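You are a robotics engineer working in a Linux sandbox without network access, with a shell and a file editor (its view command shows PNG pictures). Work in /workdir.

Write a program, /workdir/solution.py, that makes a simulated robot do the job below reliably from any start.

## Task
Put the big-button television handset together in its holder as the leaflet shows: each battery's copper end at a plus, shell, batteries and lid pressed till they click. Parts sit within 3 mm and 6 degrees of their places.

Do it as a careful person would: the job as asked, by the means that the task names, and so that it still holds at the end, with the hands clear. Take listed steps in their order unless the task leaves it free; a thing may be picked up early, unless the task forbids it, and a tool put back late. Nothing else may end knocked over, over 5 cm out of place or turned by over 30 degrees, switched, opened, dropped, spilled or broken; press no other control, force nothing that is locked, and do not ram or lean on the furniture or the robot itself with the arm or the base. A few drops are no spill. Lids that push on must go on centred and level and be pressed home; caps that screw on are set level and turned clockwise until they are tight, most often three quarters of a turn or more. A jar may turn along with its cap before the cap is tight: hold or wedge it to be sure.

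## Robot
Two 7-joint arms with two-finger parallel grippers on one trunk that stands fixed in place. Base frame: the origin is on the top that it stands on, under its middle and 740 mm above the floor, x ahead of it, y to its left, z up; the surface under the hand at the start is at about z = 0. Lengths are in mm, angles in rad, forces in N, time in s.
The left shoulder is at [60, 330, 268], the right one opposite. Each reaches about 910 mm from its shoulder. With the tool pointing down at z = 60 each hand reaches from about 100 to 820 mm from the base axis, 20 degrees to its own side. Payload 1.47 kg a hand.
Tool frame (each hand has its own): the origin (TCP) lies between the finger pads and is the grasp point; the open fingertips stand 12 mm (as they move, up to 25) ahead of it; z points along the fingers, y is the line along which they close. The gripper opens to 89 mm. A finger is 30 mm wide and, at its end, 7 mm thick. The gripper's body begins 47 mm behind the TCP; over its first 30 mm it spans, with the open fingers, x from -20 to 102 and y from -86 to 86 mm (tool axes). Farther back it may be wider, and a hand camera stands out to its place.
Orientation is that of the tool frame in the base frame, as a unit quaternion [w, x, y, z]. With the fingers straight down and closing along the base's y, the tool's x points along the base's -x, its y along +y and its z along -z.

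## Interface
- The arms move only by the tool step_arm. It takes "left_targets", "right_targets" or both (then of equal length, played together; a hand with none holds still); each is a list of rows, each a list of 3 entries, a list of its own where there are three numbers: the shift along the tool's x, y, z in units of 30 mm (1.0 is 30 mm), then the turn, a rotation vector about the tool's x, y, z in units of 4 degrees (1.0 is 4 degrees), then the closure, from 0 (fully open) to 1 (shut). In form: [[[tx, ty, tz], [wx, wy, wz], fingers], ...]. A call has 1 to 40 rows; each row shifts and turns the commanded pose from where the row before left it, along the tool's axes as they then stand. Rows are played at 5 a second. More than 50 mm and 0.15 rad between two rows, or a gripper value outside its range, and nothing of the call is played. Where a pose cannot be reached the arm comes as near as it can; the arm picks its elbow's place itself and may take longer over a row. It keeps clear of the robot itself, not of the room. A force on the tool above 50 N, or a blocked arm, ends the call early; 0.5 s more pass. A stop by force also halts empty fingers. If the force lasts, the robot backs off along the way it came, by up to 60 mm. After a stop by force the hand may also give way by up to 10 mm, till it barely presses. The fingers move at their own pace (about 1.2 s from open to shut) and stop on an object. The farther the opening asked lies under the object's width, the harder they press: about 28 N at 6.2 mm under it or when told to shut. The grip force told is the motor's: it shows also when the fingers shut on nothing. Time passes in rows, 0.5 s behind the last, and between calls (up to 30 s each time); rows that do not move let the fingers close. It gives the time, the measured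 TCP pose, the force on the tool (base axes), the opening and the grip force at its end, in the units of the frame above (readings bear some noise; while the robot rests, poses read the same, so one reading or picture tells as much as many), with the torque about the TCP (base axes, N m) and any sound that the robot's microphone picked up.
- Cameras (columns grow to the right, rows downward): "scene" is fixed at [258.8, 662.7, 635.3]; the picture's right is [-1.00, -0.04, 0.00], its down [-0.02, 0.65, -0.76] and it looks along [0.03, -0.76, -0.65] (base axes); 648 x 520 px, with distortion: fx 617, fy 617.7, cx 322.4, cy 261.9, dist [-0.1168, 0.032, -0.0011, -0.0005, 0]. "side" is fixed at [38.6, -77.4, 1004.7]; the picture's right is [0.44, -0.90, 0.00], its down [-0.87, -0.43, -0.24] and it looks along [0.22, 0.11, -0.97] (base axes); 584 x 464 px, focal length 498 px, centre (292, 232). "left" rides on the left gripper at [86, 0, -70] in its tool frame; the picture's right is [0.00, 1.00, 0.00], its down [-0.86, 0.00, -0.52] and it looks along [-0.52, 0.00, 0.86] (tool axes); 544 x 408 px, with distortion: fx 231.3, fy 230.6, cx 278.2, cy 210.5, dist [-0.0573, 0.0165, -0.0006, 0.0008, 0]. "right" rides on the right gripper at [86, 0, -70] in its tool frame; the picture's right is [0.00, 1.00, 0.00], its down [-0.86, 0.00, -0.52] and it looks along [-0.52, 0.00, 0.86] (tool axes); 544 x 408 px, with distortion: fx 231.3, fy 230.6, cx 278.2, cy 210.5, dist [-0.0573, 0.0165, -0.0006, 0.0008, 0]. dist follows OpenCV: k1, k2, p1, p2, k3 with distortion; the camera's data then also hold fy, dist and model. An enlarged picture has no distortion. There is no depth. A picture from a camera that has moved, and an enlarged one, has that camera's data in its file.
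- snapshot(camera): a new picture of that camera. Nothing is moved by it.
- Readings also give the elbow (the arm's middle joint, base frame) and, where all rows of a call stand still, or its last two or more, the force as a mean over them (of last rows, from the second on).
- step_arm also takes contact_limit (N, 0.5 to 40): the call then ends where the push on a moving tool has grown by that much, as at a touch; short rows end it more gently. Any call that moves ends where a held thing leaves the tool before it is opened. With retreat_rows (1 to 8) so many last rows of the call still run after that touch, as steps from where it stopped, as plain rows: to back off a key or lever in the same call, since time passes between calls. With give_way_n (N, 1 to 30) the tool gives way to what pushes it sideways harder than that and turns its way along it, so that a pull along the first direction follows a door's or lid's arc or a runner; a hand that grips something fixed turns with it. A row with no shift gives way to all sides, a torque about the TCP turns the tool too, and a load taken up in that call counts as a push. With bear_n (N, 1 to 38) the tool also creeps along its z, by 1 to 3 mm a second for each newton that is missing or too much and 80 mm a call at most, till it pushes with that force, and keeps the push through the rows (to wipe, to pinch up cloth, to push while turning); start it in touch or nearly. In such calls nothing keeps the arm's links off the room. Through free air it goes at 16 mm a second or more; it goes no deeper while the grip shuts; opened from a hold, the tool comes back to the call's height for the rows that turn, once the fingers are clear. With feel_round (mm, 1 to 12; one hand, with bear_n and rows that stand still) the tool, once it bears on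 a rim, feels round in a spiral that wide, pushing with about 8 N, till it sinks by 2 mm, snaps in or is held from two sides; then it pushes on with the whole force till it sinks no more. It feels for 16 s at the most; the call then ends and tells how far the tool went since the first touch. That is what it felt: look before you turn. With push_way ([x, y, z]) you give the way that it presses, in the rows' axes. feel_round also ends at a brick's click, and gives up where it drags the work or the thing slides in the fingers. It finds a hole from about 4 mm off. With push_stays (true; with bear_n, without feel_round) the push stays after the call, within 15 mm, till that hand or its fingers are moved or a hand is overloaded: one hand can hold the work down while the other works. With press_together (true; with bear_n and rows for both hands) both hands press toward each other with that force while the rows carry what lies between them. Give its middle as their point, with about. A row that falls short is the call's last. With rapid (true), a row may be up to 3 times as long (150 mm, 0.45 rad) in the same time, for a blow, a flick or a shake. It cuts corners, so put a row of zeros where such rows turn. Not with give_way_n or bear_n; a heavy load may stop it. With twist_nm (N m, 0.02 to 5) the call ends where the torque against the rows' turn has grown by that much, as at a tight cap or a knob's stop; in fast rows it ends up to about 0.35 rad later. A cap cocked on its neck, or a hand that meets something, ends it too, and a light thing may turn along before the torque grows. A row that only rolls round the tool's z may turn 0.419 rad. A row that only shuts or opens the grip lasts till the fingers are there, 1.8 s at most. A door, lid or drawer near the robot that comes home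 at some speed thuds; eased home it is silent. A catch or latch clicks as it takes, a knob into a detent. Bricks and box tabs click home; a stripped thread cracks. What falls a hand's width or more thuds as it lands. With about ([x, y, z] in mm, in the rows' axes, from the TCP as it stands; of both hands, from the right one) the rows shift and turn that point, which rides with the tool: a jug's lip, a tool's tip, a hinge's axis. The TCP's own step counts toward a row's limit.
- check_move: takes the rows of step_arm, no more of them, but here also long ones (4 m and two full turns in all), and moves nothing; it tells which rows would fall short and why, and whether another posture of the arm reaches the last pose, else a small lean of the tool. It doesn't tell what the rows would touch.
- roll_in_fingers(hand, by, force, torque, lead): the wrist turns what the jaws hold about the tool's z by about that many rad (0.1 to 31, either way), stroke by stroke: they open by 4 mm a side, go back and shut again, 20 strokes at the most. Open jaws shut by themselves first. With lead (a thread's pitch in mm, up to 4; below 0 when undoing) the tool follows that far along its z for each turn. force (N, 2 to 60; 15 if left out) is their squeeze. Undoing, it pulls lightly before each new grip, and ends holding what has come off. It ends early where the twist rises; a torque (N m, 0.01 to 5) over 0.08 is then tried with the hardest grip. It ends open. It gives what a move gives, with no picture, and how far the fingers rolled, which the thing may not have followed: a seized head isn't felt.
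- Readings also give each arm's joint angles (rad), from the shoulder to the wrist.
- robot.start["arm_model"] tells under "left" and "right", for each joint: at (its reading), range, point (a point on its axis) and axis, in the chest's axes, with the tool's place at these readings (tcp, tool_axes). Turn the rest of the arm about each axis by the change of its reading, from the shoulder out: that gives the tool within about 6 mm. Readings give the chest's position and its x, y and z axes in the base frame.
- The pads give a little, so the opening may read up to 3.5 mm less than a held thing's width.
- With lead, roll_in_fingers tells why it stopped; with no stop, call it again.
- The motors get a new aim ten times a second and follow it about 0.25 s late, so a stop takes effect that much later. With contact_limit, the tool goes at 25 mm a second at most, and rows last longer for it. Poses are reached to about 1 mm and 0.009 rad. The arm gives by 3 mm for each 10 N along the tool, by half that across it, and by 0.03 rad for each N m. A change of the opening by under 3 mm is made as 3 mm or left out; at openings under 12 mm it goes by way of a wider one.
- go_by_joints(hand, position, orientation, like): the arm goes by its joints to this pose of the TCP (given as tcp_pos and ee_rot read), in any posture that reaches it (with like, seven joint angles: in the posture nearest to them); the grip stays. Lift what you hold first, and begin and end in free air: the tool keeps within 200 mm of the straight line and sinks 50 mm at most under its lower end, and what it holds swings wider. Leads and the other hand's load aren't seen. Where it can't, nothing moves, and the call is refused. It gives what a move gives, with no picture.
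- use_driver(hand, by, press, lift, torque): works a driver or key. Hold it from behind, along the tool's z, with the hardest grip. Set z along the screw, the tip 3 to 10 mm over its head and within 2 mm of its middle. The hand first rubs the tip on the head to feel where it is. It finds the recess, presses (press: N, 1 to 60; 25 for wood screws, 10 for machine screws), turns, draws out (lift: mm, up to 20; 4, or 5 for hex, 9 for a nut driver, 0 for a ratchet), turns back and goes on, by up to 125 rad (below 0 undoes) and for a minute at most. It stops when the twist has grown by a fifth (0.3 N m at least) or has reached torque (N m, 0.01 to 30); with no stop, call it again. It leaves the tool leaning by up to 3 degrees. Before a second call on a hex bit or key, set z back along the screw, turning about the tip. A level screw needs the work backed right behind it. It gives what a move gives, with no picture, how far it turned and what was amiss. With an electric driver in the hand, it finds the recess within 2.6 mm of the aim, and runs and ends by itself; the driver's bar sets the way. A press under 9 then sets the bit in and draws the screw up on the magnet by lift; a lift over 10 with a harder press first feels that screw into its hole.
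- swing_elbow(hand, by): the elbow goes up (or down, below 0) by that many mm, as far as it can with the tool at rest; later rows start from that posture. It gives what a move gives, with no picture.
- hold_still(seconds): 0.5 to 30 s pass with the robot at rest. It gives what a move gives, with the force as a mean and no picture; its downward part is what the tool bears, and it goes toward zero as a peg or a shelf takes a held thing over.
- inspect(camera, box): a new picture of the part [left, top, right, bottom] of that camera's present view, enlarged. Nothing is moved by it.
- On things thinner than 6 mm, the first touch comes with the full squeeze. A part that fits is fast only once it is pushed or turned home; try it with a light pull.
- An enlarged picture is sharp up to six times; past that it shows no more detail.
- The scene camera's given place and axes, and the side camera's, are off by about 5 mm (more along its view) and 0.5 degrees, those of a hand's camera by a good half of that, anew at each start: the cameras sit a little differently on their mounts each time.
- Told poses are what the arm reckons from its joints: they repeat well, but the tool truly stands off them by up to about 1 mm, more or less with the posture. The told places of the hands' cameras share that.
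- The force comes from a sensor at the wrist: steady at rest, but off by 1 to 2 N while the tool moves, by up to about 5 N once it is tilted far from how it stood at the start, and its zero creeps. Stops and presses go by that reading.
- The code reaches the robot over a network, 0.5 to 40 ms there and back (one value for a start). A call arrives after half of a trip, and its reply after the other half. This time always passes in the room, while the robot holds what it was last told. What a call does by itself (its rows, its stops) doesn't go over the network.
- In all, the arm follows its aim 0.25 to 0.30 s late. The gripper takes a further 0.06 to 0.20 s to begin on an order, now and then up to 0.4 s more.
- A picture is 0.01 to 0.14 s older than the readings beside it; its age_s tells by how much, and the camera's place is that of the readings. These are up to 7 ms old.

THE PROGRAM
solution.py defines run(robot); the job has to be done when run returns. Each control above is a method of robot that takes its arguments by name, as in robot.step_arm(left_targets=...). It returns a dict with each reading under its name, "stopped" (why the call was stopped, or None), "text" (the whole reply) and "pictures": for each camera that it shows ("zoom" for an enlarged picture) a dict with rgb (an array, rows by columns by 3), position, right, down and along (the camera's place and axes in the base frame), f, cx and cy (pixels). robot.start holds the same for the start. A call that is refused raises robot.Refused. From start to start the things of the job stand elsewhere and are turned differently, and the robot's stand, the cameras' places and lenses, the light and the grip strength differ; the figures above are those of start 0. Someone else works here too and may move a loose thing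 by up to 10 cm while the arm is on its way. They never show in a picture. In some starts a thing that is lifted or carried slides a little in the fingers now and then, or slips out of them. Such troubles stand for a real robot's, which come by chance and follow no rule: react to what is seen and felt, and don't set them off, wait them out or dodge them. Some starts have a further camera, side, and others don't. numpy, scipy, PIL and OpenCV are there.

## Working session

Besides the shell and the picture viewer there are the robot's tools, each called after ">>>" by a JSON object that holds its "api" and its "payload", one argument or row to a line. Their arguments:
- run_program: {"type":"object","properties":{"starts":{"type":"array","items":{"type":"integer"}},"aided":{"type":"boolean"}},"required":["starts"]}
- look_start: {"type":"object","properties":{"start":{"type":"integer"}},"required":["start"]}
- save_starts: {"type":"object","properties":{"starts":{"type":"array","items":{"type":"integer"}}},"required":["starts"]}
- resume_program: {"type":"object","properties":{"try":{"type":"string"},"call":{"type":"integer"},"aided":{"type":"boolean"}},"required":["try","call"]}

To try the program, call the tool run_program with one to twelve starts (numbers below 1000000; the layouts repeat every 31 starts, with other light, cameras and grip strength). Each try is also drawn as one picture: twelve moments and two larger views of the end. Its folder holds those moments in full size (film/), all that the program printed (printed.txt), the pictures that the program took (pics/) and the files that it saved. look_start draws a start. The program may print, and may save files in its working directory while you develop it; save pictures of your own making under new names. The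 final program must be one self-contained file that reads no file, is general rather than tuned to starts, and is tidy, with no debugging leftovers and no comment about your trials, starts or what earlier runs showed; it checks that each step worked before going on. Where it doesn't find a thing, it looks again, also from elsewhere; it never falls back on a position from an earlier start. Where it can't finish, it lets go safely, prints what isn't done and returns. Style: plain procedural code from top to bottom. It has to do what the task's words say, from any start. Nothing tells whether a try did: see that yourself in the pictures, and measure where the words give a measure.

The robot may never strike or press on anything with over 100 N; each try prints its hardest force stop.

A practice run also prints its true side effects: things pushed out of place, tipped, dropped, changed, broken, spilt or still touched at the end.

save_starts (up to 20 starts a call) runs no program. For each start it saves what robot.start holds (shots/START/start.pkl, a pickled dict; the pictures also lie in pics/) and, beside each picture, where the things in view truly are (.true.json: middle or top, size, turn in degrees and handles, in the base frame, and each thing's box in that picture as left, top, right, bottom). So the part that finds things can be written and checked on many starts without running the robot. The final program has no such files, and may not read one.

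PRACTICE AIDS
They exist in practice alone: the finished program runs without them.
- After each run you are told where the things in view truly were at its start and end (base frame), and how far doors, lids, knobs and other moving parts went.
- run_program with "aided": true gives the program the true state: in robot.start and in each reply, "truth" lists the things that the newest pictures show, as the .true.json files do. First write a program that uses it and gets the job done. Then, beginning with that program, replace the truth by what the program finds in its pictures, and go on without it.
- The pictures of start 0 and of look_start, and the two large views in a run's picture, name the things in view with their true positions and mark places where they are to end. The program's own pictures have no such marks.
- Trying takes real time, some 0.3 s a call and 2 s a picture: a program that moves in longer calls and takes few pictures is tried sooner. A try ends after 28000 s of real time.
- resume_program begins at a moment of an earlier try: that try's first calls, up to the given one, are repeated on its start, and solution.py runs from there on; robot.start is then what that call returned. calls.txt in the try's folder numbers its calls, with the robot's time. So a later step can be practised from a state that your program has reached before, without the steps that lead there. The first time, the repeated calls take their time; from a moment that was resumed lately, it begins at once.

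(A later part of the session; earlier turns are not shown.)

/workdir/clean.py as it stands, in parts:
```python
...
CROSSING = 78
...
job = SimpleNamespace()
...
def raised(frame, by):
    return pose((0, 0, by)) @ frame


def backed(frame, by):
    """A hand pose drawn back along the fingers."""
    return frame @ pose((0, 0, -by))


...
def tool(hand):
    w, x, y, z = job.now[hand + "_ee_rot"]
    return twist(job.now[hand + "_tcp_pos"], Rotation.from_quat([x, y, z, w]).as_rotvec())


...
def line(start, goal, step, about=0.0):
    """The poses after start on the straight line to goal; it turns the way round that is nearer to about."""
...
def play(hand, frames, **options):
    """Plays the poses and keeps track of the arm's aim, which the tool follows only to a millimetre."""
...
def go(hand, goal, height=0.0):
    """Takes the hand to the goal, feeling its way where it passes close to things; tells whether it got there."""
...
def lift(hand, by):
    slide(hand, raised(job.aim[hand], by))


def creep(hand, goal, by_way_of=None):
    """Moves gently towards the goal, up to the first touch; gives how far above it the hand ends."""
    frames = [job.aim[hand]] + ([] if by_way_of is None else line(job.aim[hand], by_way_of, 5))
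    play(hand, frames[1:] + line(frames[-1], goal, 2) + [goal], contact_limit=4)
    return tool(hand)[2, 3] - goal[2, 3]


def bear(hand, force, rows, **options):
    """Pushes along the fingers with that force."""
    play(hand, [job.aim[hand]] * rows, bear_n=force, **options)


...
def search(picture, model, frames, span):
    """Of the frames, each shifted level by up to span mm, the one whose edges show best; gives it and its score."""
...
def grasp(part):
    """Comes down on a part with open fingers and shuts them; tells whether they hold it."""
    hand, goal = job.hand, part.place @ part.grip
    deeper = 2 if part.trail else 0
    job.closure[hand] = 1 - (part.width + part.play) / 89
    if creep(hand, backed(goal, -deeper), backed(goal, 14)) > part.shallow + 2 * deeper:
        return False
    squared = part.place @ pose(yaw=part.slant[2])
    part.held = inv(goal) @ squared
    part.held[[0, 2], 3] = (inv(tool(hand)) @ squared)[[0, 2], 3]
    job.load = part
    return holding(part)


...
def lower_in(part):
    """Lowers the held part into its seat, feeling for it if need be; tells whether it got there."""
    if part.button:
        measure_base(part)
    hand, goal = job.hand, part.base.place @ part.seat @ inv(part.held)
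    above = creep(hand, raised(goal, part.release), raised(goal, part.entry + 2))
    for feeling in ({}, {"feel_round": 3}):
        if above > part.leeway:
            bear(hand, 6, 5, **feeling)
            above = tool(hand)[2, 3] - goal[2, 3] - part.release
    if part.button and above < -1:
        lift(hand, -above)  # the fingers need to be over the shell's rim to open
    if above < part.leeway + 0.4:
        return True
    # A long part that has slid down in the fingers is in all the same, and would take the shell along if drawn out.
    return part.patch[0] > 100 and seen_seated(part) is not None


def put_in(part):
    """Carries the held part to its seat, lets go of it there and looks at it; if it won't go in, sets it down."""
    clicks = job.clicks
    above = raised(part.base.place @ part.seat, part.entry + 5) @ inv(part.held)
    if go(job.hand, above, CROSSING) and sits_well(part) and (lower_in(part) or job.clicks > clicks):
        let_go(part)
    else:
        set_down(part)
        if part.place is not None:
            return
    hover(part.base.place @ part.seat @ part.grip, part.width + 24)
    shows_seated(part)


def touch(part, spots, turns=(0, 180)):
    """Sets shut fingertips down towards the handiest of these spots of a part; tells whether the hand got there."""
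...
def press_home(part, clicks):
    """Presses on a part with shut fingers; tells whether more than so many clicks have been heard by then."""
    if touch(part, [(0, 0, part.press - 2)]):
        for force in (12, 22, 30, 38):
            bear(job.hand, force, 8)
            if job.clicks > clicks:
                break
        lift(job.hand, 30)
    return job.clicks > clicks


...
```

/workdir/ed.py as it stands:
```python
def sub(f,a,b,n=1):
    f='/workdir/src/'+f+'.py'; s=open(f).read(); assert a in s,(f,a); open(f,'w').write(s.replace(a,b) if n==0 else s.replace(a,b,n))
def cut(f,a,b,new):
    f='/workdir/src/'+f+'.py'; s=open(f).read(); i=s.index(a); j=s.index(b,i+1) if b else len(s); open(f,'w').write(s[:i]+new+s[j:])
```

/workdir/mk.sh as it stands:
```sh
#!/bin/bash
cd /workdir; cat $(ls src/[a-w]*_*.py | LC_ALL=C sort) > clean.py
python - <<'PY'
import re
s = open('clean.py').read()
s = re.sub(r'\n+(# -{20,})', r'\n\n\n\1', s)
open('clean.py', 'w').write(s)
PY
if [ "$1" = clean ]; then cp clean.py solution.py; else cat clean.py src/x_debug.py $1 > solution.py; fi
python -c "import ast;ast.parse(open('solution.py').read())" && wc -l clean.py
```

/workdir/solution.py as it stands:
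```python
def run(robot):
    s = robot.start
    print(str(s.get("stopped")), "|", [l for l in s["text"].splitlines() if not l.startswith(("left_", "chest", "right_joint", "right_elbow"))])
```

>>> {"api": "resume_program", "payload": {
  "try": "065_start172",
  "call": 126
}}

```text
start 172: the program ran to its end; ended at 132 s after 0 calls; force stops 1, the hardest at 50 N; side effects: rc green is still touched; picture: runs/068_start172/film.png
truly, at the start (base frame, mm): round button middle [526.0, -213.0, 8.0], turned 22.0 degrees; rocker button middle [353.0, -247.0, 8.0], turned -101.0 degrees; rocker button middle [435.0, -68.0, 8.0], turned -83.0 degrees; big round button middle [431.0, -232.0, 8.0], turned -40.0 degrees; square button middle [432.0, -144.0, 8.0], turned -3.0 degrees; square button middle [426.0, -302.0, 8.0], turned -175.0 degrees; square button middle [324.0, -182.0, 8.0], turned -128.0 degrees; square button middle [548.0, -181.0, 8.0], turned -31.0 degrees; circuit board middle [638.0, -288.0, 17.0], turned -48.0 degrees; handset back shell middle [438.0, -461.0, 10.0], turned 162.0 degrees; copper-ended battery middle [590.0, -513.0, 5.0], turned -134.0 degrees; copper-ended battery middle [695.0, -521.0, 13.0], turned -32.0 degrees; battery lid middle [729.0, -466.0, 18.0], turned -32.0 degrees; handset front shell middle [562.0, -343.0, 24.0], turned -45.0 degrees; handset leaflet middle [712.0, -135.0, 133.0], turned -47.0 degrees; ribbed rest middle [638.0, -288.0, 6.0], turned -48.0 degrees
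truly, at the end (base frame, mm): round button middle [622.0, -387.0, 18.0], turned 45.0 degrees; rocker button middle [600.0, -362.0, 18.0], turned -45.0 degrees; rocker button middle [582.0, -380.0, 18.0], turned -45.0 degrees; big round button middle [564.0, -344.0, 18.0], turned -44.0 degrees; square button middle [551.0, -312.0, 18.0], turned -45.0 degrees; square button middle [533.0, -330.0, 19.0], turned -135.0 degrees; square button middle [324.0, -182.0, 8.0], turned -128.0 degrees; square button middle [548.0, -181.0, 8.0], turned -31.0 degrees; circuit board middle [638.0, -288.0, 17.0], turned -48.0 degrees; handset back shell middle [438.0, -461.0, 10.0], turned 162.0 degrees; copper-ended battery middle [590.0, -513.0, 5.0], turned -134.0 degrees; copper-ended battery middle [695.0, -521.0, 13.0], turned -32.0 degrees; battery lid middle [729.0, -466.0, 18.0], turned -32.0 degrees; handset front shell middle [563.0, -343.0, 23.0], turned -45.0 degrees; ribbed rest middle [638.0, -288.0, 6.0], turned -48.0 degrees; battery rest middle [702.0, -508.0, 9.0], turned -32.0 degrees
stopped in row 5 (right hand): it sank and bears again, or is held from two sides; the commanded pose is now the measured one | ['time_s: 132.2', 'right_tcp_pos: [533.4, -330.9, 44.4]', 'right_ee_rot: [0.001, 0.384, 0.924, 0.004]', 'right_force: [-0.5, -0.1, 0.6]', 'right_mean force: [-2.02, 0.07, 5.0]', 'right_torque: [0.03, -0.02, 0.0]', 'right_opening: 7.6', 'right_grip_force: 27.8', "right joints allow a turn about the tool's z of: [6.109, -1.396]", 'the right tool went since the first touch: [-0.3, -0.2, -5.7]', 'stops so far: 1, the hardest at 50 N', 'stopped in row 5 (right hand): it sank and bears again, or is held from two sides; the commanded pose is now the measured one']
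```

>>> {"api": "resume_program", "payload": {
  "try": "065_start172",
  "call": 125
}}

```text
start 172: the program ran to its end; ended at 129 s after 0 calls; force stops 1, the hardest at 50 N; side effects: rc green is still touched; picture: runs/069_start172/film.png
truly, at the start (base frame, mm): round button middle [526.0, -213.0, 8.0], turned 22.0 degrees; rocker button middle [353.0, -247.0, 8.0], turned -101.0 degrees; rocker button middle [435.0, -68.0, 8.0], turned -83.0 degrees; big round button middle [431.0, -232.0, 8.0], turned -40.0 degrees; square button middle [432.0, -144.0, 8.0], turned -3.0 degrees; square button middle [426.0, -302.0, 8.0], turned -175.0 degrees; square button middle [324.0, -182.0, 8.0], turned -128.0 degrees; square button middle [548.0, -181.0, 8.0], turned -31.0 degrees; circuit board middle [638.0, -288.0, 17.0], turned -48.0 degrees; handset back shell middle [438.0, -461.0, 10.0], turned 162.0 degrees; copper-ended battery middle [590.0, -513.0, 5.0], turned -134.0 degrees; copper-ended battery middle [695.0, -521.0, 13.0], turned -32.0 degrees; battery lid middle [729.0, -466.0, 18.0], turned -32.0 degrees; handset front shell middle [562.0, -343.0, 24.0], turned -45.0 degrees; handset leaflet middle [712.0, -135.0, 133.0], turned -47.0 degrees; ribbed rest middle [638.0, -288.0, 6.0], turned -48.0 degrees
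truly, at the end (base frame, mm): round button middle [622.0, -387.0, 19.0], turned 45.0 degrees; rocker button middle [600.0, -362.0, 19.0], turned -45.0 degrees; rocker button middle [582.0, -380.0, 19.0], turned -45.0 degrees; big round button middle [564.0, -344.0, 19.0], turned -44.0 degrees; square button middle [550.0, -312.0, 19.0], turned -45.0 degrees; square button middle [534.0, -330.0, 24.0], turned -135.0 degrees; square button middle [324.0, -182.0, 8.0], turned -128.0 degrees; square button middle [548.0, -181.0, 8.0], turned -31.0 degrees; circuit board middle [638.0, -288.0, 17.0], turned -48.0 degrees; handset back shell middle [438.0, -461.0, 10.0], turned 162.0 degrees; copper-ended battery middle [590.0, -513.0, 5.0], turned -134.0 degrees; copper-ended battery middle [695.0, -521.0, 13.0], turned -32.0 degrees; battery lid middle [729.0, -466.0, 18.0], turned -32.0 degrees; handset front shell middle [563.0, -343.0, 24.0], turned -45.0 degrees; ribbed rest middle [638.0, -288.0, 6.0], turned -48.0 degrees; battery rest middle [702.0, -508.0, 9.0], turned -32.0 degrees
None | ['time_s: 129.1', 'right_tcp_pos: [533.7, -330.6, 50.1]', 'right_ee_rot: [-0.003, 0.384, 0.923, 0.002]', 'right_force: [-3.1, -0.3, 6.2]', 'right_mean force: [-2.97, -0.2, 5.66]', 'right_torque: [0.03, 0.07, -0.01]', 'right_opening: 7.6', 'right_grip_force: 27.8', "right joints allow a turn about the tool's z of: [6.109, -0.698]", 'stops so far: 1, the hardest at 50 N']
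```

>>> {"api": "resume_program", "payload": {
  "try": "065_start172",
  "call": 124
}}

```text
start 172: the program ran to its end; ended at 128 s after 0 calls; force stops 1, the hardest at 50 N; side effects: rc green is still touched; picture: runs/070_start172/film.png
truly, at the start (base frame, mm): round button middle [526.0, -213.0, 8.0], turned 22.0 degrees; rocker button middle [353.0, -247.0, 8.0], turned -101.0 degrees; rocker button middle [435.0, -68.0, 8.0], turned -83.0 degrees; big round button middle [431.0, -232.0, 8.0], turned -40.0 degrees; square button middle [432.0, -144.0, 8.0], turned -3.0 degrees; square button middle [426.0, -302.0, 8.0], turned -175.0 degrees; square button middle [324.0, -182.0, 8.0], turned -128.0 degrees; square button middle [548.0, -181.0, 8.0], turned -31.0 degrees; circuit board middle [638.0, -288.0, 17.0], turned -48.0 degrees; handset back shell middle [438.0, -461.0, 10.0], turned 162.0 degrees; copper-ended battery middle [590.0, -513.0, 5.0], turned -134.0 degrees; copper-ended battery middle [695.0, -521.0, 13.0], turned -32.0 degrees; battery lid middle [729.0, -466.0, 18.0], turned -32.0 degrees; handset front shell middle [562.0, -343.0, 24.0], turned -45.0 degrees; handset leaflet middle [712.0, -135.0, 133.0], turned -47.0 degrees; ribbed rest middle [638.0, -288.0, 6.0], turned -48.0 degrees
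truly, at the end (base frame, mm): round button middle [622.0, -387.0, 19.0], turned 45.0 degrees; rocker button middle [600.0, -362.0, 19.0], turned -45.0 degrees; rocker button middle [582.0, -380.0, 19.0], turned -45.0 degrees; big round button middle [564.0, -344.0, 19.0], turned -44.0 degrees; square button middle [550.0, -312.0, 19.0], turned -45.0 degrees; square button middle [534.0, -330.0, 24.0], turned -135.0 degrees; square button middle [324.0, -182.0, 8.0], turned -128.0 degrees; square button middle [548.0, -181.0, 8.0], turned -31.0 degrees; circuit board middle [638.0, -288.0, 17.0], turned -48.0 degrees; handset back shell middle [438.0, -461.0, 10.0], turned 162.0 degrees; copper-ended battery middle [590.0, -513.0, 5.0], turned -134.0 degrees; copper-ended battery middle [695.0, -521.0, 13.0], turned -32.0 degrees; battery lid middle [729.0, -466.0, 18.0], turned -32.0 degrees; handset front shell middle [563.0, -343.0, 24.0], turned -45.0 degrees; ribbed rest middle [638.0, -288.0, 6.0], turned -48.0 degrees; battery rest middle [702.0, -508.0, 9.0], turned -32.0 degrees
stopped in row 5 (right hand): the force on the tool changed by as much as was asked; the commanded pose now lies on the row's line, as far along as the tool got | ['time_s: 127.5', 'right_tcp_pos: [533.8, -330.6, 50.4]', 'right_ee_rot: [-0.003, 0.384, 0.923, 0.001]', 'right_force: [-0.7, -0.3, 0.8]', 'right_torque: [0.02, 0.01, 0.01]', 'right_opening: 7.9', 'right_grip_force: 28.1', "right joints allow a turn about the tool's z of: [6.109, -0.698]", 'stops so far: 1, the hardest at 50 N', "stopped in row 5 (right hand): the force on the tool changed by as much as was asked; the commanded pose now lies on the row's line, as far along as the tool got"]
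```

>>> {"api": "resume_program", "payload": {
  "try": "065_start172",
  "call": 55
}}

```text
start 172: the program ran to its end; ended at 54 s after 0 calls; force stops 0; side effects: rc volume is still touched; picture: runs/071_start172/film.png
truly, at the start (base frame, mm): round button middle [526.0, -213.0, 8.0], turned 22.0 degrees; rocker button middle [353.0, -247.0, 8.0], turned -101.0 degrees; rocker button middle [435.0, -68.0, 8.0], turned -83.0 degrees; big round button middle [431.0, -232.0, 8.0], turned -40.0 degrees; square button middle [432.0, -144.0, 8.0], turned -3.0 degrees; square button middle [426.0, -302.0, 8.0], turned -175.0 degrees; square button middle [324.0, -182.0, 8.0], turned -128.0 degrees; square button middle [548.0, -181.0, 8.0], turned -31.0 degrees; circuit board middle [638.0, -288.0, 17.0], turned -48.0 degrees; handset back shell middle [438.0, -461.0, 10.0], turned 162.0 degrees; copper-ended battery middle [590.0, -513.0, 5.0], turned -134.0 degrees; copper-ended battery middle [695.0, -521.0, 13.0], turned -32.0 degrees; battery lid middle [729.0, -466.0, 18.0], turned -32.0 degrees; handset front shell middle [562.0, -343.0, 24.0], turned -45.0 degrees; handset leaflet middle [712.0, -135.0, 133.0], turned -47.0 degrees; ribbed rest middle [638.0, -288.0, 6.0], turned -48.0 degrees
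truly, at the end (base frame, mm): round button middle [526.0, -213.0, 8.0], turned 22.0 degrees; rocker button middle [600.0, -363.0, 24.0], turned -45.0 degrees; rocker button middle [435.0, -68.0, 8.0], turned -83.0 degrees; big round button middle [564.0, -345.0, 19.0], turned -44.0 degrees; square button middle [432.0, -144.0, 8.0], turned -3.0 degrees; square button middle [426.0, -302.0, 8.0], turned -175.0 degrees; square button middle [324.0, -182.0, 8.0], turned -128.0 degrees; square button middle [548.0, -181.0, 8.0], turned -31.0 degrees; circuit board middle [638.0, -288.0, 17.0], turned -48.0 degrees; handset back shell middle [438.0, -461.0, 10.0], turned 162.0 degrees; copper-ended battery middle [590.0, -513.0, 5.0], turned -134.0 degrees; copper-ended battery middle [695.0, -521.0, 13.0], turned -32.0 degrees; battery lid middle [729.0, -466.0, 18.0], turned -32.0 degrees; handset front shell middle [563.0, -343.0, 24.0], turned -45.0 degrees; ribbed rest middle [638.0, -288.0, 6.0], turned -48.0 degrees; battery rest middle [702.0, -508.0, 9.0], turned -32.0 degrees
stopped in row 5 (right hand): the force on the tool changed by as much as was asked; the commanded pose now lies on the row's line, as far along as the tool got | ['time_s: 53.8', 'right_tcp_pos: [599.8, -363.8, 49.9]', 'right_ee_rot: [0.0, 0.385, 0.923, 0.002]', 'right_force: [-0.7, -0.1, 0.1]', 'right_torque: [0.03, 0.01, 0.0]', 'right_opening: 7.6', 'right_grip_force: 28.1', "right joints allow a turn about the tool's z of: [6.109, -1.222]", "stopped in row 5 (right hand): the force on the tool changed by as much as was asked; the commanded pose now lies on the row's line, as far along as the tool got"]
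```

>>> {"api": "resume_program", "payload": {
  "try": "065_start172",
  "call": 121
}}

```text
start 172: the program ran to its end; ended at 126 s after 0 calls; force stops 1, the hardest at 50 N; side effects: rc green is still touched; picture: runs/072_start172/film.png
truly, at the start (base frame, mm): round button middle [526.0, -213.0, 8.0], turned 22.0 degrees; rocker button middle [353.0, -247.0, 8.0], turned -101.0 degrees; rocker button middle [435.0, -68.0, 8.0], turned -83.0 degrees; big round button middle [431.0, -232.0, 8.0], turned -40.0 degrees; square button middle [432.0, -144.0, 8.0], turned -3.0 degrees; square button middle [426.0, -302.0, 8.0], turned -175.0 degrees; square button middle [324.0, -182.0, 8.0], turned -128.0 degrees; square button middle [548.0, -181.0, 8.0], turned -31.0 degrees; circuit board middle [638.0, -288.0, 17.0], turned -48.0 degrees; handset back shell middle [438.0, -461.0, 10.0], turned 162.0 degrees; copper-ended battery middle [590.0, -513.0, 5.0], turned -134.0 degrees; copper-ended battery middle [695.0, -521.0, 13.0], turned -32.0 degrees; battery lid middle [729.0, -466.0, 18.0], turned -32.0 degrees; handset front shell middle [562.0, -343.0, 24.0], turned -45.0 degrees; handset leaflet middle [712.0, -135.0, 133.0], turned -47.0 degrees; ribbed rest middle [638.0, -288.0, 6.0], turned -48.0 degrees
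truly, at the end (base frame, mm): round button middle [622.0, -387.0, 19.0], turned 45.0 degrees; rocker button middle [600.0, -362.0, 19.0], turned -45.0 degrees; rocker button middle [582.0, -380.0, 19.0], turned -45.0 degrees; big round button middle [564.0, -344.0, 19.0], turned -44.0 degrees; square button middle [550.0, -312.0, 19.0], turned -45.0 degrees; square button middle [533.0, -330.0, 30.0], turned -135.0 degrees; square button middle [324.0, -182.0, 8.0], turned -128.0 degrees; square button middle [548.0, -181.0, 8.0], turned -31.0 degrees; circuit board middle [638.0, -288.0, 17.0], turned -48.0 degrees; handset back shell middle [438.0, -461.0, 10.0], turned 162.0 degrees; copper-ended battery middle [590.0, -513.0, 5.0], turned -134.0 degrees; copper-ended battery middle [695.0, -521.0, 13.0], turned -32.0 degrees; battery lid middle [729.0, -466.0, 18.0], turned -32.0 degrees; handset front shell middle [563.0, -343.0, 24.0], turned -45.0 degrees; ribbed rest middle [638.0, -288.0, 6.0], turned -48.0 degrees; battery rest middle [702.0, -508.0, 9.0], turned -32.0 degrees
None | ['time_s: 125.6', 'right_tcp_pos: [533.6, -330.9, 55.9]', 'right_ee_rot: [0.0, 0.384, 0.924, -0.002]', 'right_force: [-0.1, 0.0, 0.2]', 'right_torque: [-0.01, 0.0, 0.0]', 'right_opening: 7.9', 'right_grip_force: 28.1', "right joints allow a turn about the tool's z of: [6.109, -0.698]", 'stops so far: 1, the hardest at 50 N']
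```

>>> {"api": "resume_program", "payload": {
  "try": "065_start172",
  "call": 59
}}

```text
start 172: the program ran to its end; ended at 58 s after 0 calls; force stops 1, the hardest at 50 N; side effects: rc front is still touched; picture: runs/073_start172/film.png
truly, at the start (base frame, mm): round button middle [526.0, -213.0, 8.0], turned 22.0 degrees; rocker button middle [353.0, -247.0, 8.0], turned -101.0 degrees; rocker button middle [435.0, -68.0, 8.0], turned -83.0 degrees; big round button middle [431.0, -232.0, 8.0], turned -40.0 degrees; square button middle [432.0, -144.0, 8.0], turned -3.0 degrees; square button middle [426.0, -302.0, 8.0], turned -175.0 degrees; square button middle [324.0, -182.0, 8.0], turned -128.0 degrees; square button middle [548.0, -181.0, 8.0], turned -31.0 degrees; circuit board middle [638.0, -288.0, 17.0], turned -48.0 degrees; handset back shell middle [438.0, -461.0, 10.0], turned 162.0 degrees; copper-ended battery middle [590.0, -513.0, 5.0], turned -134.0 degrees; copper-ended battery middle [695.0, -521.0, 13.0], turned -32.0 degrees; battery lid middle [729.0, -466.0, 18.0], turned -32.0 degrees; handset front shell middle [562.0, -343.0, 24.0], turned -45.0 degrees; handset leaflet middle [712.0, -135.0, 133.0], turned -47.0 degrees; ribbed rest middle [638.0, -288.0, 6.0], turned -48.0 degrees
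truly, at the end (base frame, mm): round button middle [526.0, -213.0, 8.0], turned 22.0 degrees; rocker button middle [600.0, -362.0, 19.0], turned -45.0 degrees; rocker button middle [435.0, -68.0, 8.0], turned -83.0 degrees; big round button middle [563.0, -344.0, 19.0], turned -44.0 degrees; square button middle [432.0, -144.0, 8.0], turned -3.0 degrees; square button middle [426.0, -302.0, 8.0], turned -175.0 degrees; square button middle [324.0, -182.0, 8.0], turned -128.0 degrees; square button middle [548.0, -181.0, 8.0], turned -31.0 degrees; circuit board middle [638.0, -288.0, 17.0], turned -48.0 degrees; handset back shell middle [438.0, -461.0, 10.0], turned 162.0 degrees; copper-ended battery middle [590.0, -513.0, 5.0], turned -134.0 degrees; copper-ended battery middle [695.0, -521.0, 13.0], turned -32.0 degrees; battery lid middle [729.0, -466.0, 18.0], turned -32.0 degrees; handset front shell middle [562.0, -342.0, 24.0], turned -45.0 degrees; ribbed rest middle [638.0, -288.0, 6.0], turned -48.0 degrees; battery rest middle [702.0, -508.0, 9.0], turned -32.0 degrees
stopped in row 2 (right hand): the force on the tool passed its limit at 50 N (the readings are from after the stop); the commanded pose is now the measured one | ['time_s: 58.4', 'right_tcp_pos: [599.6, -363.4, 48.1]', 'right_ee_rot: [0.001, 0.385, 0.923, 0.002]', 'right_force: [-0.1, 0.1, 0.6]', 'right_torque: [0.03, -0.01, -0.01]', 'right_opening: 15.7', 'right_grip_force: 0.3', "right joints allow a turn about the tool's z of: [6.109, -1.222]", 'stops so far: 1, the hardest at 50 N', 'stopped in row 2 (right hand): the force on the tool passed its limit at 50 N (the readings are from after the stop); the commanded pose is now the measured one']
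```

>>> {"api": "resume_program", "payload": {
  "try": "065_start172",
  "call": 58
}}

```text
start 172: the program ran to its end; ended at 57 s after 0 calls; force stops 0; side effects: rc front is still touched; picture: runs/074_start172/film.png
truly, at the start (base frame, mm): round button middle [526.0, -213.0, 8.0], turned 22.0 degrees; rocker button middle [353.0, -247.0, 8.0], turned -101.0 degrees; rocker button middle [435.0, -68.0, 8.0], turned -83.0 degrees; big round button middle [431.0, -232.0, 8.0], turned -40.0 degrees; square button middle [432.0, -144.0, 8.0], turned -3.0 degrees; square button middle [426.0, -302.0, 8.0], turned -175.0 degrees; square button middle [324.0, -182.0, 8.0], turned -128.0 degrees; square button middle [548.0, -181.0, 8.0], turned -31.0 degrees; circuit board middle [638.0, -288.0, 17.0], turned -48.0 degrees; handset back shell middle [438.0, -461.0, 10.0], turned 162.0 degrees; copper-ended battery middle [590.0, -513.0, 5.0], turned -134.0 degrees; copper-ended battery middle [695.0, -521.0, 13.0], turned -32.0 degrees; battery lid middle [729.0, -466.0, 18.0], turned -32.0 degrees; handset front shell middle [562.0, -343.0, 24.0], turned -45.0 degrees; handset leaflet middle [712.0, -135.0, 133.0], turned -47.0 degrees; ribbed rest middle [638.0, -288.0, 6.0], turned -48.0 degrees
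truly, at the end (base frame, mm): round button middle [526.0, -213.0, 8.0], turned 22.0 degrees; rocker button middle [600.0, -363.0, 19.0], turned -45.0 degrees; rocker button middle [435.0, -68.0, 8.0], turned -83.0 degrees; big round button middle [564.0, -344.0, 19.0], turned -44.0 degrees; square button middle [432.0, -144.0, 8.0], turned -3.0 degrees; square button middle [426.0, -302.0, 8.0], turned -175.0 degrees; square button middle [324.0, -182.0, 8.0], turned -128.0 degrees; square button middle [548.0, -181.0, 8.0], turned -31.0 degrees; circuit board middle [638.0, -288.0, 17.0], turned -48.0 degrees; handset back shell middle [438.0, -461.0, 10.0], turned 162.0 degrees; copper-ended battery middle [590.0, -513.0, 5.0], turned -134.0 degrees; copper-ended battery middle [695.0, -521.0, 13.0], turned -32.0 degrees; battery lid middle [729.0, -466.0, 18.0], turned -32.0 degrees; handset front shell middle [563.0, -343.0, 24.0], turned -45.0 degrees; ribbed rest middle [638.0, -288.0, 6.0], turned -48.0 degrees; battery rest middle [702.0, -508.0, 9.0], turned -32.0 degrees
None | ['time_s: 57.5', 'right_tcp_pos: [600.0, -365.0, 44.6]', 'right_ee_rot: [0.0, 0.386, 0.923, 0.001]', 'right_force: [-1.0, -1.8, -0.2]', 'right_mean force: [-0.94, -0.72, 0.17]', 'right_torque: [-0.03, 0.01, 0.0]', 'right_opening: 15.7', 'right_grip_force: 0.0', "right joints allow a turn about the tool's z of: [6.109, -1.222]"]
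```

>>> {"api": "resume_program", "payload": {
  "try": "065_start172",
  "call": 57
}}

```text
start 172: the program ran to its end; ended at 56 s after 0 calls; force stops 0; side effects: rc volume is still touched; picture: runs/075_start172/film.png
truly, at the start (base frame, mm): round button middle [526.0, -213.0, 8.0], turned 22.0 degrees; rocker button middle [353.0, -247.0, 8.0], turned -101.0 degrees; rocker button middle [435.0, -68.0, 8.0], turned -83.0 degrees; big round button middle [431.0, -232.0, 8.0], turned -40.0 degrees; square button middle [432.0, -144.0, 8.0], turned -3.0 degrees; square button middle [426.0, -302.0, 8.0], turned -175.0 degrees; square button middle [324.0, -182.0, 8.0], turned -128.0 degrees; square button middle [548.0, -181.0, 8.0], turned -31.0 degrees; circuit board middle [638.0, -288.0, 17.0], turned -48.0 degrees; handset back shell middle [438.0, -461.0, 10.0], turned 162.0 degrees; copper-ended battery middle [590.0, -513.0, 5.0], turned -134.0 degrees; copper-ended battery middle [695.0, -521.0, 13.0], turned -32.0 degrees; battery lid middle [729.0, -466.0, 18.0], turned -32.0 degrees; handset front shell middle [562.0, -343.0, 24.0], turned -45.0 degrees; handset leaflet middle [712.0, -135.0, 133.0], turned -47.0 degrees; ribbed rest middle [638.0, -288.0, 6.0], turned -48.0 degrees
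truly, at the end (base frame, mm): round button middle [526.0, -213.0, 8.0], turned 22.0 degrees; rocker button middle [600.0, -363.0, 19.0], turned -45.0 degrees; rocker button middle [435.0, -68.0, 8.0], turned -83.0 degrees; big round button middle [564.0, -345.0, 18.0], turned -44.0 degrees; square button middle [432.0, -144.0, 8.0], turned -3.0 degrees; square button middle [426.0, -302.0, 8.0], turned -175.0 degrees; square button middle [324.0, -182.0, 8.0], turned -128.0 degrees; square button middle [548.0, -181.0, 8.0], turned -31.0 degrees; circuit board middle [638.0, -288.0, 17.0], turned -48.0 degrees; handset back shell middle [438.0, -461.0, 10.0], turned 162.0 degrees; copper-ended battery middle [590.0, -513.0, 5.0], turned -134.0 degrees; copper-ended battery middle [695.0, -521.0, 13.0], turned -32.0 degrees; battery lid middle [729.0, -466.0, 18.0], turned -32.0 degrees; handset front shell middle [563.0, -343.0, 23.0], turned -45.0 degrees; ribbed rest middle [638.0, -288.0, 6.0], turned -48.0 degrees; battery rest middle [702.0, -508.0, 9.0], turned -32.0 degrees
None | ['time_s: 56.3', 'right_tcp_pos: [600.3, -363.2, 44.9]', 'right_ee_rot: [0.001, 0.385, 0.923, 0.001]', 'right_force: [-0.4, 0.3, 0.1]', 'right_torque: [0.03, 0.0, 0.01]', 'right_opening: 7.6', 'right_grip_force: 28.1', "right joints allow a turn about the tool's z of: [6.109, -1.222]"]
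```

>>> {"api": "resume_program", "payload": {
  "try": "065_start172",
  "call": 56
}}

```text
start 172: the program ran to its end; ended at 55 s after 0 calls; force stops 0; side effects: rc volume is still touched; picture: runs/076_start172/film.png
truly, at the start (base frame, mm): round button middle [526.0, -213.0, 8.0], turned 22.0 degrees; rocker button middle [353.0, -247.0, 8.0], turned -101.0 degrees; rocker button middle [435.0, -68.0, 8.0], turned -83.0 degrees; big round button middle [431.0, -232.0, 8.0], turned -40.0 degrees; square button middle [432.0, -144.0, 8.0], turned -3.0 degrees; square button middle [426.0, -302.0, 8.0], turned -175.0 degrees; square button middle [324.0, -182.0, 8.0], turned -128.0 degrees; square button middle [548.0, -181.0, 8.0], turned -31.0 degrees; circuit board middle [638.0, -288.0, 17.0], turned -48.0 degrees; handset back shell middle [438.0, -461.0, 10.0], turned 162.0 degrees; copper-ended battery middle [590.0, -513.0, 5.0], turned -134.0 degrees; copper-ended battery middle [695.0, -521.0, 13.0], turned -32.0 degrees; battery lid middle [729.0, -466.0, 18.0], turned -32.0 degrees; handset front shell middle [562.0, -343.0, 24.0], turned -45.0 degrees; handset leaflet middle [712.0, -135.0, 133.0], turned -47.0 degrees; ribbed rest middle [638.0, -288.0, 6.0], turned -48.0 degrees
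truly, at the end (base frame, mm): round button middle [526.0, -213.0, 8.0], turned 22.0 degrees; rocker button middle [600.0, -363.0, 19.0], turned -45.0 degrees; rocker button middle [435.0, -68.0, 8.0], turned -83.0 degrees; big round button middle [564.0, -345.0, 18.0], turned -44.0 degrees; square button middle [432.0, -144.0, 8.0], turned -3.0 degrees; square button middle [426.0, -302.0, 8.0], turned -175.0 degrees; square button middle [324.0, -182.0, 8.0], turned -128.0 degrees; square button middle [548.0, -181.0, 8.0], turned -31.0 degrees; circuit board middle [638.0, -288.0, 17.0], turned -48.0 degrees; handset back shell middle [438.0, -461.0, 10.0], turned 162.0 degrees; copper-ended battery middle [590.0, -513.0, 5.0], turned -134.0 degrees; copper-ended battery middle [695.0, -521.0, 13.0], turned -32.0 degrees; battery lid middle [729.0, -466.0, 18.0], turned -32.0 degrees; handset front shell middle [563.0, -343.0, 23.0], turned -45.0 degrees; ribbed rest middle [638.0, -288.0, 6.0], turned -48.0 degrees; battery rest middle [702.0, -508.0, 9.0], turned -32.0 degrees
None | ['time_s: 55.4', 'right_tcp_pos: [600.1, -363.3, 44.8]', 'right_ee_rot: [0.001, 0.385, 0.923, 0.002]', 'right_force: [-4.7, 1.8, 6.4]', 'right_mean force: [-2.57, 1.06, 3.32]', 'right_torque: [0.02, 0.06, -0.02]', 'right_opening: 7.6', 'right_grip_force: 27.8', "right joints allow a turn about the tool's z of: [6.109, -1.222]"]
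```

>>> {"api": "resume_program", "payload": {
  "try": "065_start168",
  "call": 292
}}

```text
start 168: the program ran to its end; ended at 367 s after 0 calls; force stops 0; side effects: none; picture: runs/077_start168/film.png
truly, at the start (base frame, mm): round button middle [358.0, -30.0, 8.0], turned 176.0 degrees; rocker button middle [240.0, 79.0, 8.0], turned 117.0 degrees; rocker button middle [385.0, 157.0, 8.0], turned -17.0 degrees; big round button middle [187.0, 9.0, 8.0], turned 60.0 degrees; square button middle [390.0, 80.0, 8.0], turned -127.0 degrees; square button middle [186.0, 91.0, 8.0], turned -156.0 degrees; square button middle [382.0, 43.0, 8.0], turned -69.0 degrees; square button middle [280.0, 102.0, 8.0], turned -113.0 degrees; circuit board middle [410.0, -90.0, 17.0], turned -90.0 degrees; handset back shell middle [97.0, -148.0, 10.0], turned -27.0 degrees; copper-ended battery middle [247.0, -346.0, 13.0], turned -14.0 degrees; copper-ended battery middle [235.0, -228.0, 5.0], turned 39.0 degrees; battery lid middle [352.0, -297.0, 18.0], turned -82.0 degrees; handset leaflet middle [552.0, -42.0, 133.0], turned -89.0 degrees; router middle [524.0, -388.0, 80.0], turned -90.0 degrees; battery rest middle [302.0, -305.0, 9.0], turned -82.0 degrees
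truly, at the end (base frame, mm): round button middle [316.0, -163.0, 19.0], turned -178.0 degrees; rocker button middle [318.0, -131.0, 19.0], turned 90.0 degrees; rocker button middle [292.0, -130.0, 19.0], turned -90.0 degrees; big round button middle [305.0, -93.0, 19.0], turned 0.0 degrees; square button middle [318.0, -61.0, 19.0], turned -90.0 degrees; square button middle [292.0, -61.0, 19.0], turned 179.0 degrees; square button middle [317.0, -33.0, 19.0], turned -90.0 degrees; square button middle [293.0, -32.0, 19.0], turned -89.0 degrees; circuit board middle [305.0, -91.0, 32.0], turned -90.0 degrees; handset back shell middle [305.0, -93.0, 33.0], turned -90.0 degrees; copper-ended battery middle [247.0, -346.0, 13.0], turned -14.0 degrees; copper-ended battery middle [235.0, -228.0, 5.0], turned 39.0 degrees; battery lid middle [352.0, -297.0, 18.0], turned -82.0 degrees; handset front shell middle [305.0, -90.0, 24.0], turned -90.0 degrees; ribbed rest middle [410.0, -90.0, 6.0], turned -90.0 degrees; battery rest middle [302.0, -305.0, 9.0], turned -82.0 degrees
None | ['every row is in reach']
```

>>> {"api": "resume_program", "payload": {
  "try": "065_start168",
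  "call": 306
}}

```text
start 168: the program ran to its end; ended at 399 s after 0 calls; force stops 1, the hardest at 50 N; side effects: rc back is still touched; picture: runs/078_start168/film.png
truly, at the start (base frame, mm): round button middle [358.0, -30.0, 8.0], turned 176.0 degrees; rocker button middle [240.0, 79.0, 8.0], turned 117.0 degrees; rocker button middle [385.0, 157.0, 8.0], turned -17.0 degrees; big round button middle [187.0, 9.0, 8.0], turned 60.0 degrees; square button middle [390.0, 80.0, 8.0], turned -127.0 degrees; square button middle [186.0, 91.0, 8.0], turned -156.0 degrees; square button middle [382.0, 43.0, 8.0], turned -69.0 degrees; square button middle [280.0, 102.0, 8.0], turned -113.0 degrees; circuit board middle [410.0, -90.0, 17.0], turned -90.0 degrees; handset back shell middle [97.0, -148.0, 10.0], turned -27.0 degrees; copper-ended battery middle [247.0, -346.0, 13.0], turned -14.0 degrees; copper-ended battery middle [235.0, -228.0, 5.0], turned 39.0 degrees; battery lid middle [352.0, -297.0, 18.0], turned -82.0 degrees; handset leaflet middle [552.0, -42.0, 133.0], turned -89.0 degrees; router middle [524.0, -388.0, 80.0], turned -90.0 degrees; battery rest middle [302.0, -305.0, 9.0], turned -82.0 degrees
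truly, at the end (base frame, mm): handset back shell middle [306.0, -94.0, 33.0], turned -90.0 degrees; copper-ended battery middle [247.0, -346.0, 13.0], turned -14.0 degrees; copper-ended battery middle [235.0, -228.0, 5.0], turned 39.0 degrees; battery lid middle [352.0, -297.0, 18.0], turned -82.0 degrees; handset front shell middle [305.0, -90.0, 24.0], turned -90.0 degrees; ribbed rest middle [410.0, -90.0, 6.0], turned -90.0 degrees; battery rest middle [302.0, -305.0, 9.0], turned -82.0 degrees; handset leaflet middle [552.0, -42.0, 133.0], turned -89.0 degrees; video plug middle [358.0, -403.0, 6.0], turned -90.0 degrees; router middle [524.0, -388.0, 80.0], turned -90.0 degrees; video lead middle [244.0, -455.0, 3.0]; network plug middle [360.0, -573.0, 7.0], turned -90.0 degrees; video plug middle [358.0, -507.0, 6.0], turned -90.0 degrees
stopped in row 2 (left hand): the force on the tool passed its limit at 50 N (the readings are from after the stop); the commanded pose is now the measured one | ['time_s: 399.1', 'right_tcp_pos: [156.7, -686.8, 301.0]', 'right_ee_rot: [0.0, 0.792, 0.611, -0.001]', 'right_force: [-0.2, -0.1, 0.2]', 'right_torque: [0.02, -0.03, 0.01]', 'right_opening: 40.0', 'right_grip_force: 0.0', "left joints allow a turn about the tool's z of: [3.142, -3.665]", 'stops so far: 1, the hardest at 50 N', 'stopped in row 2 (left hand): the force on the tool passed its limit at 50 N (the readings are from after the stop); the commanded pose is now the measured one']
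```

```bash
cd /workdir && grep -h -i "bear_n" runs/06[34]_start15[0-9]/log.txt | head -8 | cut -c1-260; cat src/x_debug* | head -70
```

```text
[70 93s] step r bear/lower_in 5 (39.22,12.21,43.92 y0.05 t0.9,0.9) F [-2.1  2.   5.3] o 7.7 J0.2,0.1,0.4 {'bear_n': 6, 'feel_round': 3}  {'the right tool went since the first touch': [-1.0, 0.1, -0.8]}
[86 120s] step r bear/lower_in 5 (40.84,-13.89,45.22 y0.14 t0.2,0.2) F [0.3 0.5 0.6] o 7.7 J0.6,0.1,0.2 {'bear_n': 6, 'feel_round': 3} stopped in row 5 (right hand): it sank and bears again, or is held from two sides {'the right tool went since the first touch
[137 183s] step r bear/lower_in 5 (-28.66,-12.76,44.12 y0.22 t1.6,-0.2) F [0.  0.3 0.7] o 7.7 J0.8,0.2,0.0 {'bear_n': 6, 'feel_round': 3} stopped in row 5 (right hand): it sank and bears again, or is held from two sides {'the right tool went since the first to
[152 202s] step r bear/lower_in 5 (-57.89,13.11,44.62 y0.22 t0.0,-0.2) F [ 0.  -0.3  0.7] o 7.7 J0.8,0.3,0.1 {'bear_n': 6, 'feel_round': 3} stopped in row 5 (right hand): it sank and bears again, or is held from two sides {'the right tool went since the first 
[167 225s] step r bear/lower_in 5 (-56.66,-14.38,44.82 y-0.27 t0.1,0.4) F [0.2 0.5 1. ] o 7.7 J0.8,0.2,0.1 {'bear_n': 6, 'feel_round': 3} stopped in row 5 (right hand): it sank and bears again, or is held from two sides {'the right tool went since the first to
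[222 281s] step r bear/press_home/assemble 8 (-0.57,1.67,68.32 y0.22 t0.1,0.1) F [-3.1 -2.6 12.4] o 0.0 J0.7,0.1,0.1 {'bear_n': 12}  
[223 283s] step r bear/press_home/assemble 8 (-0.37,1.57,67.12 y0.22 t-0.0,0.2) F [-7.3 -6.3 22.6] o 0.0 J0.7,0.1,0.1 {'bear_n': 22}  {'heard': 'snap'}
[246 320s] step r bear/press_home/assemble 8 (-50.87,-5.18,65.82 y0.70 t-0.0,0.0) F [-2.8 -4.  12.7] o 0.0 J1.0,0.2,-0.1 {'bear_n': 12}  {'heard': 'snap'}

# ======== development only
import pickle,time,sys
np.set_printoptions(precision=2,suppress=True,linewidth=170)
_log=open('log.txt','w'); _n=[0]; _calls=[0]
def log(*a): print(f"[{_calls[0]} {job.now['time_s']:.0f}s]",*a,file=_log,flush=True)
def fs(f):
    return f"({f[0,3]:.2f},{f[1,3]:.2f},{f[2,3]:.2f} y{yaw_of(f):.2f} t{np.degrees(np.arcsin(f[2,0])):.1f},{np.degrees(np.arcsin(f[2,1])):.1f})"
def fb(f): return fs(f if job.bench is None else inv(job.bench)@f)
_fit=fit; _quiet=[False]; _slid=[]
def _show(who,pictures,model,frame,f,sh,extra=None):
    _n[0]+=1
    name=next((k for k,v in globals().items() if v is model),'shell')
    log(f'fit#{_n[0]}',who,name,f'{sh:.2f}',fb(f),'d',fs(inv(frame)@f))
    ims=[]
    for p in pictures:
        im=(np.clip(p.rgb[:,:,::-1]/255*1.3,0,1)**0.7*255).astype(np.uint8).copy()
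        pts=visible_edges(p,model,f)[0]
        for u in project(p,apply(f,pts)): cv2.circle(im,tuple(np.round(u*4).astype(int).tolist()),3,(0,255,255),-1,cv2.LINE_AA,2)
        ims.append(im)
    if extra is not None: pickle.dump(([{**{k:v for k,v in vars(p).items() if k not in('smooth','rgb')},'png':cv2.imencode('.png',p.rgb)[1]} for p in pictures],name,model,frame,extra,f,job.bench,tool(job.hand or 'left')),open(f'fit{_n[0]:03d}.pkl','wb'))
    cv2.imwrite(f'fit{_n[0]:03d}.jpg',np.hstack(ims))
def fit(pictures,model,frame,freedom,reach=1.5):
    f,sh=_fit(pictures,model,frame,freedom,reach)
    if sys._getframe(1).f_code.co_name=='<genexpr>' and sys._getframe(2).f_code.co_name=='sits_well': _slid.append(round(sh,2)); len(_slid)==4 and (log('slid',_slid),_slid.clear())
    elif not _quiet[0]: _show(sys._getframe(1).f_code.co_name,pictures,model,frame,f,sh,(freedom,reach) if SAVE else None)
    return f,sh
_match=match
def match(pictures,part,frame,turns,span):
    _quiet[0]=True; f,sh=_match(pictures,part,frame,turns,span); _quiet[0]=False
    _show(sys._getframe(1).f_code.co_name.replace('<genexpr>','identify')+'*'*bool(part.trail),pictures,part.model,frame,f,sh,(part.name,list(turns),span,job.back.seated) if part.trail or SAVE else None)
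    return f,sh
class _Robot:
    def __init__(s,r): s.r=r; s.start=r.start; s.Refused=r.Refused
    def __getattr__(s,k):
        def f(**a):
            r=getattr(s.r,k)(**a); _calls[0]+=1
            if k not in('inspect','snapshot','check_move'):
                h=a.get('hand') or ('left' if 'left_targets' in a else 'right' if 'right_targets' in a else job.hand); job.now.update(r)
                o={x:y for x,y in a.items() if 'targets' not in x}
                ex={x:y for x,y in r.items() if not x.startswith(('left','right','chest','head','stop')) and x not in('text','pictures','time_s','stopped','truth')}
                fr=sys._getframe(1); names=[]
                while fr and len(names)<5: names.append(fr.f_code.co_name); fr=fr.f_back
                log(k[:4],h[0],'/'.join(n for n in names if n not in('call','play','w'))[:24],len(a.get(h+'_targets',[])),fb(tool(h)),'F',np.round(r[h+'_force'],1),'o',r[h+'_opening'],"J%.1f,%.1f,%.1f"%tuple(r[h+'_joint angles'][:3]),o or '',(r['stopped'] or '').split('; the comm')[0],str(ex or '').replace('\n',' '))
            return r
        return f
def _wrap(name):
    g=globals()[name]
    def w(*a,**k):
        if name=='pick_up' and not a[0].tipping: save_state()
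        r=g(*a,**k)
        if name=='go' and not r: log('GO FAILED',a[0],fb(a[1]),'at',fb(tool(a[0])),np.round(job.now[a[0]+'_joint angles'],2))
        if name=='calibrate' and a[0] in job.mount: m=job.mount[a[0]]; log('mount',m[0][:3,3],np.degrees(turn_of(m[0])),round(m[1],4),'bench',fs(job.bench))
        if name=='plan': log('==== plan',a[0].name,job.hand,a[0].turn,a[0].slant,'TIP' if a[0].tipping else 'TRAIL' if a[0].trail else '',fb(a[0].place))
        if name in('locate','grasp','sits_well','lower_in','shows_seated') and not r:
            log('!!!! FAILED',name,a[0].name); say(name[:4],a[0])
        if name=='go' and not r and not QUIET: print(_calls[0],'go',str(job.now['stopped']).split('): ')[-1][4:16],end='; ')
        if name=='drag': say('drag',a[0])
        if name=='set_down': say('tip' if a[0].tipping else 'down',a[0])
        return r
    globals()[name]=w
def save_state():
    fv={k:{a:(b if a not in('rgb','smooth') else getattr(b,'shape',b)) for a,b in vars(v).items()} for k,v in job.first_views.items()}
    pickle.dump(dict(mount=job.mount,closure=job.closure,aim=job.aim,bench=job.bench,hand=job.hand,le=job.leaflet_end,fv=fv,parts=[{k:getattr(p,k) for k in('place','seated','seat','trail','failed','way','barred')} for p in [job.shell]+job.parts]),open(f'state{_calls[0]:04d}.pkl','wb'))
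def load_state(robot,S):
    job.robot,job.now=robot,dict(robot.start)
    job.shell=thing("front shell", HOLES, None, (196, 56), spots=[(-45, 0), (45, 0)]); job.parts=handset_parts(job.shell)
    job.back=job.parts[9]; job.clicks=0; job.load=None; job.leaflet_end=S.get('le',-300)
    for k in('mount','closure','aim','bench','hand'): setattr(job,k,S[k])
    job.first_views={k:SimpleNamespace(**{**v,'rgb':np.zeros(v['rgb'],np.uint8)}) for k,v in S['fv'].items()}
```

```bash
cd /workdir && python - <<'E'
import glob,re,collections
C=collections.Counter(); 
for f in sorted(glob.glob('runs/0[3-6]*/log.txt')):
    cur=None
    for l in open(f):
        m=re.search(r'==== plan (\w+ \w+)',l)
        if m: cur=m[1]
        if 'press_home' in l and 'bear_n' in l:
            n=int(re.search(r"'bear_n': (\d+)",l)[1])
            if 'snap' in l or 'click' in l: C[(cur,n)]+=1
            elif n>=30: C[(cur,n,'none')]+=1
        elif 'snap' in l and "'heard'" in l: C[(cur,'other',l.split()[4][:14])]+=1
for k,v in sorted(C.items(),key=str): print(k,v)
print()
# heights at release after a plain push
for f in sorted(glob.glob('runs/06[46]*/log.txt')):
    L=[l for l in open(f) if ' step ' in l]
    for i,l in enumerate(L):
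        if "{'bear_n': 6}" in l and 'lower_in' in L[i+1] and 'feel' not in L[i+1]:
            z=lambda s: re.search(r'\(([-\d.]+),([-\d.]+),([-\d.]+) y',s)[3]
            print(f[5:17],[z(x) for x in L[i-1:i+3]])
E
```

```text
('back shell', 'other', 'bear/lower_in') 3
('back shell', 22) 70
('back shell', 30, 'none') 8
('back shell', 38, 'none') 8
('battery lid', 'other', 'creep/touch') 1
('battery lid', 'other', 'creep/touch/pr') 17
('battery lid', 12) 44
('battery lid', 22) 9
('first battery', 12) 73
('second battery', 12) 70
('second battery', 22) 1
('second battery', 30, 'none') 2
('second battery', 38, 'none') 2

064_start154 ['51.70', '48.70', '50.60', '50.50']
064_start154 ['50.80', '47.90', '49.10', '49.10']
064_start155 ['49.51', '44.31', '45.21', '45.21']
064_start155 ['51.01', '46.01', '47.01', '47.61']
064_start157 ['50.26', '45.46', '46.66', '47.76']
064_start157 ['50.06', '46.76', '49.06', '49.06']
064_start158 ['50.49', '45.09', '46.19', '46.19']
064_start158 ['51.49', '45.99', '47.99', '48.19']
064_start158 ['49.79', '44.69', '45.69', '46.99']
064_start158 ['50.49', '47.89', '47.99', '48.19']
064_start158 ['50.29', '45.39', '45.39', '43.89']
064_start158 ['50.09', '47.59', '48.79', '48.69']
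064_start161 ['51.04', '46.24', '49.14', '49.04']
064_start161 ['51.14', '45.54', '46.54', '48.04']
064_start161 ['50.04', '44.94', '45.94', '47.84']
066_start172 ['50.74', '47.24', '49.44', '49.44']
066_start172 ['50.04', '44.84', '44.84', '44.94']
```

```bash
cd /workdir && python - <<'E'
from ed import *
sub('g_work','''    hand, goal = job.hand, part.base.place @ part.seat @ inv(part.held)
    above = creep(hand, raised(goal, part.release), raised(goal, part.entry + 2))
    for feeling in ({}, {"feel_round": 3}):
        if above > part.leeway:
            bear(hand, 6, 5, **feeling)
            above = tool(hand)[2, 3] - goal[2, 3] - part.release
    if part.button and above < -1:
        lift(hand, -above)  # the fingers need to be over the shell's rim to open
    if above < part.leeway + 0.4:
        return True
''','''    hand, home = job.hand, part.base.place @ part.seat @ inv(part.held)
    goal = raised(home, part.release)
    creep(hand, goal, raised(home, part.entry + 2))
    for feeling in ({}, {"feel_round": 3}):
        if above(hand, goal) > part.leeway:
            bear(hand, 6, 5, **feeling)
    if above(hand, goal) < part.leeway + 0.4:
        # The fingers need to be over the shell's rim to open, and a first lift may only take the push off.
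        for _ in range(3):
            if part.button and above(hand, goal) < -0.8:
                lift(hand, -above(hand, goal))
        return True
''')
sub('b_motion','''    """Moves gently towards the goal, up to the first touch; gives how far above it the hand ends."""
    frames = [job.aim[hand]] + ([] if by_way_of is None else line(job.aim[hand], by_way_of, 5))
    play(hand, frames[1:] + line(frames[-1], goal, 2) + [goal], contact_limit=4)
    return tool(hand)[2, 3] - goal[2, 3]
''','''    """Moves gently towards the goal, up to the first touch."""
    frames = [job.aim[hand]] + ([] if by_way_of is None else line(job.aim[hand], by_way_of, 5))
    play(hand, frames[1:] + line(frames[-1], goal, 2) + [goal], contact_limit=4)


def above(hand, frame):
    return tool(hand)[2, 3] - frame[2, 3]
''')
sub('g_work','''    if creep(hand, backed(goal, -deeper), backed(goal, 14)) > part.shallow + 2 * deeper:
''','''    creep(hand, backed(goal, -deeper), backed(goal, 14))
    if above(hand, backed(goal, -deeper)) > part.shallow + 2 * deeper:
''')
sub('g_work','''    above = raised(part.base.place @ part.seat, part.entry + 5) @ inv(part.held)
    if go(job.hand, above, CROSSING)''','''    over = raised(part.base.place @ part.seat, part.entry + 5) @ inv(part.held)
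    if go(job.hand, over, CROSSING)''')
sub('g_work','(12, 22, 30, 38)','(12, 22, 32)')
E
grep -n "creep(\|above" src/* ; ./mk.sh; awk 'length>120' clean.py
```

```text
src/b_motion.py:126:    """How unwelcome a hand pose is: 0 is easy, and above 100 it is hardly to be had."""
src/b_motion.py:215:def creep(hand, goal, by_way_of=None):
src/b_motion.py:221:def above(hand, frame):
src/bb_models.py:59:    colour, patch: the hue and saturation (None is grey) and the size that it shows from above
src/bb_models.py:66:    entry, release: how far above its seat it begins to go in, and is let go
src/g_work.py:111:    creep(hand, backed(goal, -deeper), backed(goal, 14))
src/g_work.py:112:    if above(hand, backed(goal, -deeper)) > part.shallow + 2 * deeper:
src/g_work.py:145:    """Points just above the ground, in a part's frame, that cover it and the room for the fingers round it."""
src/g_work.py:168:        creep(hand, raised(goal, -5))
src/g_work.py:247:    creep(hand, goal, raised(home, part.entry + 2))
src/g_work.py:249:        if above(hand, goal) > part.leeway:
src/g_work.py:251:    if above(hand, goal) < part.leeway + 0.4:
src/g_work.py:254:            if part.button and above(hand, goal) < -0.8:
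src/g_work.py:255:                lift(hand, -above(hand, goal))
src/g_work.py:284:    creep(hand, goal, raised(goal, 12))
1328 clean.py
```

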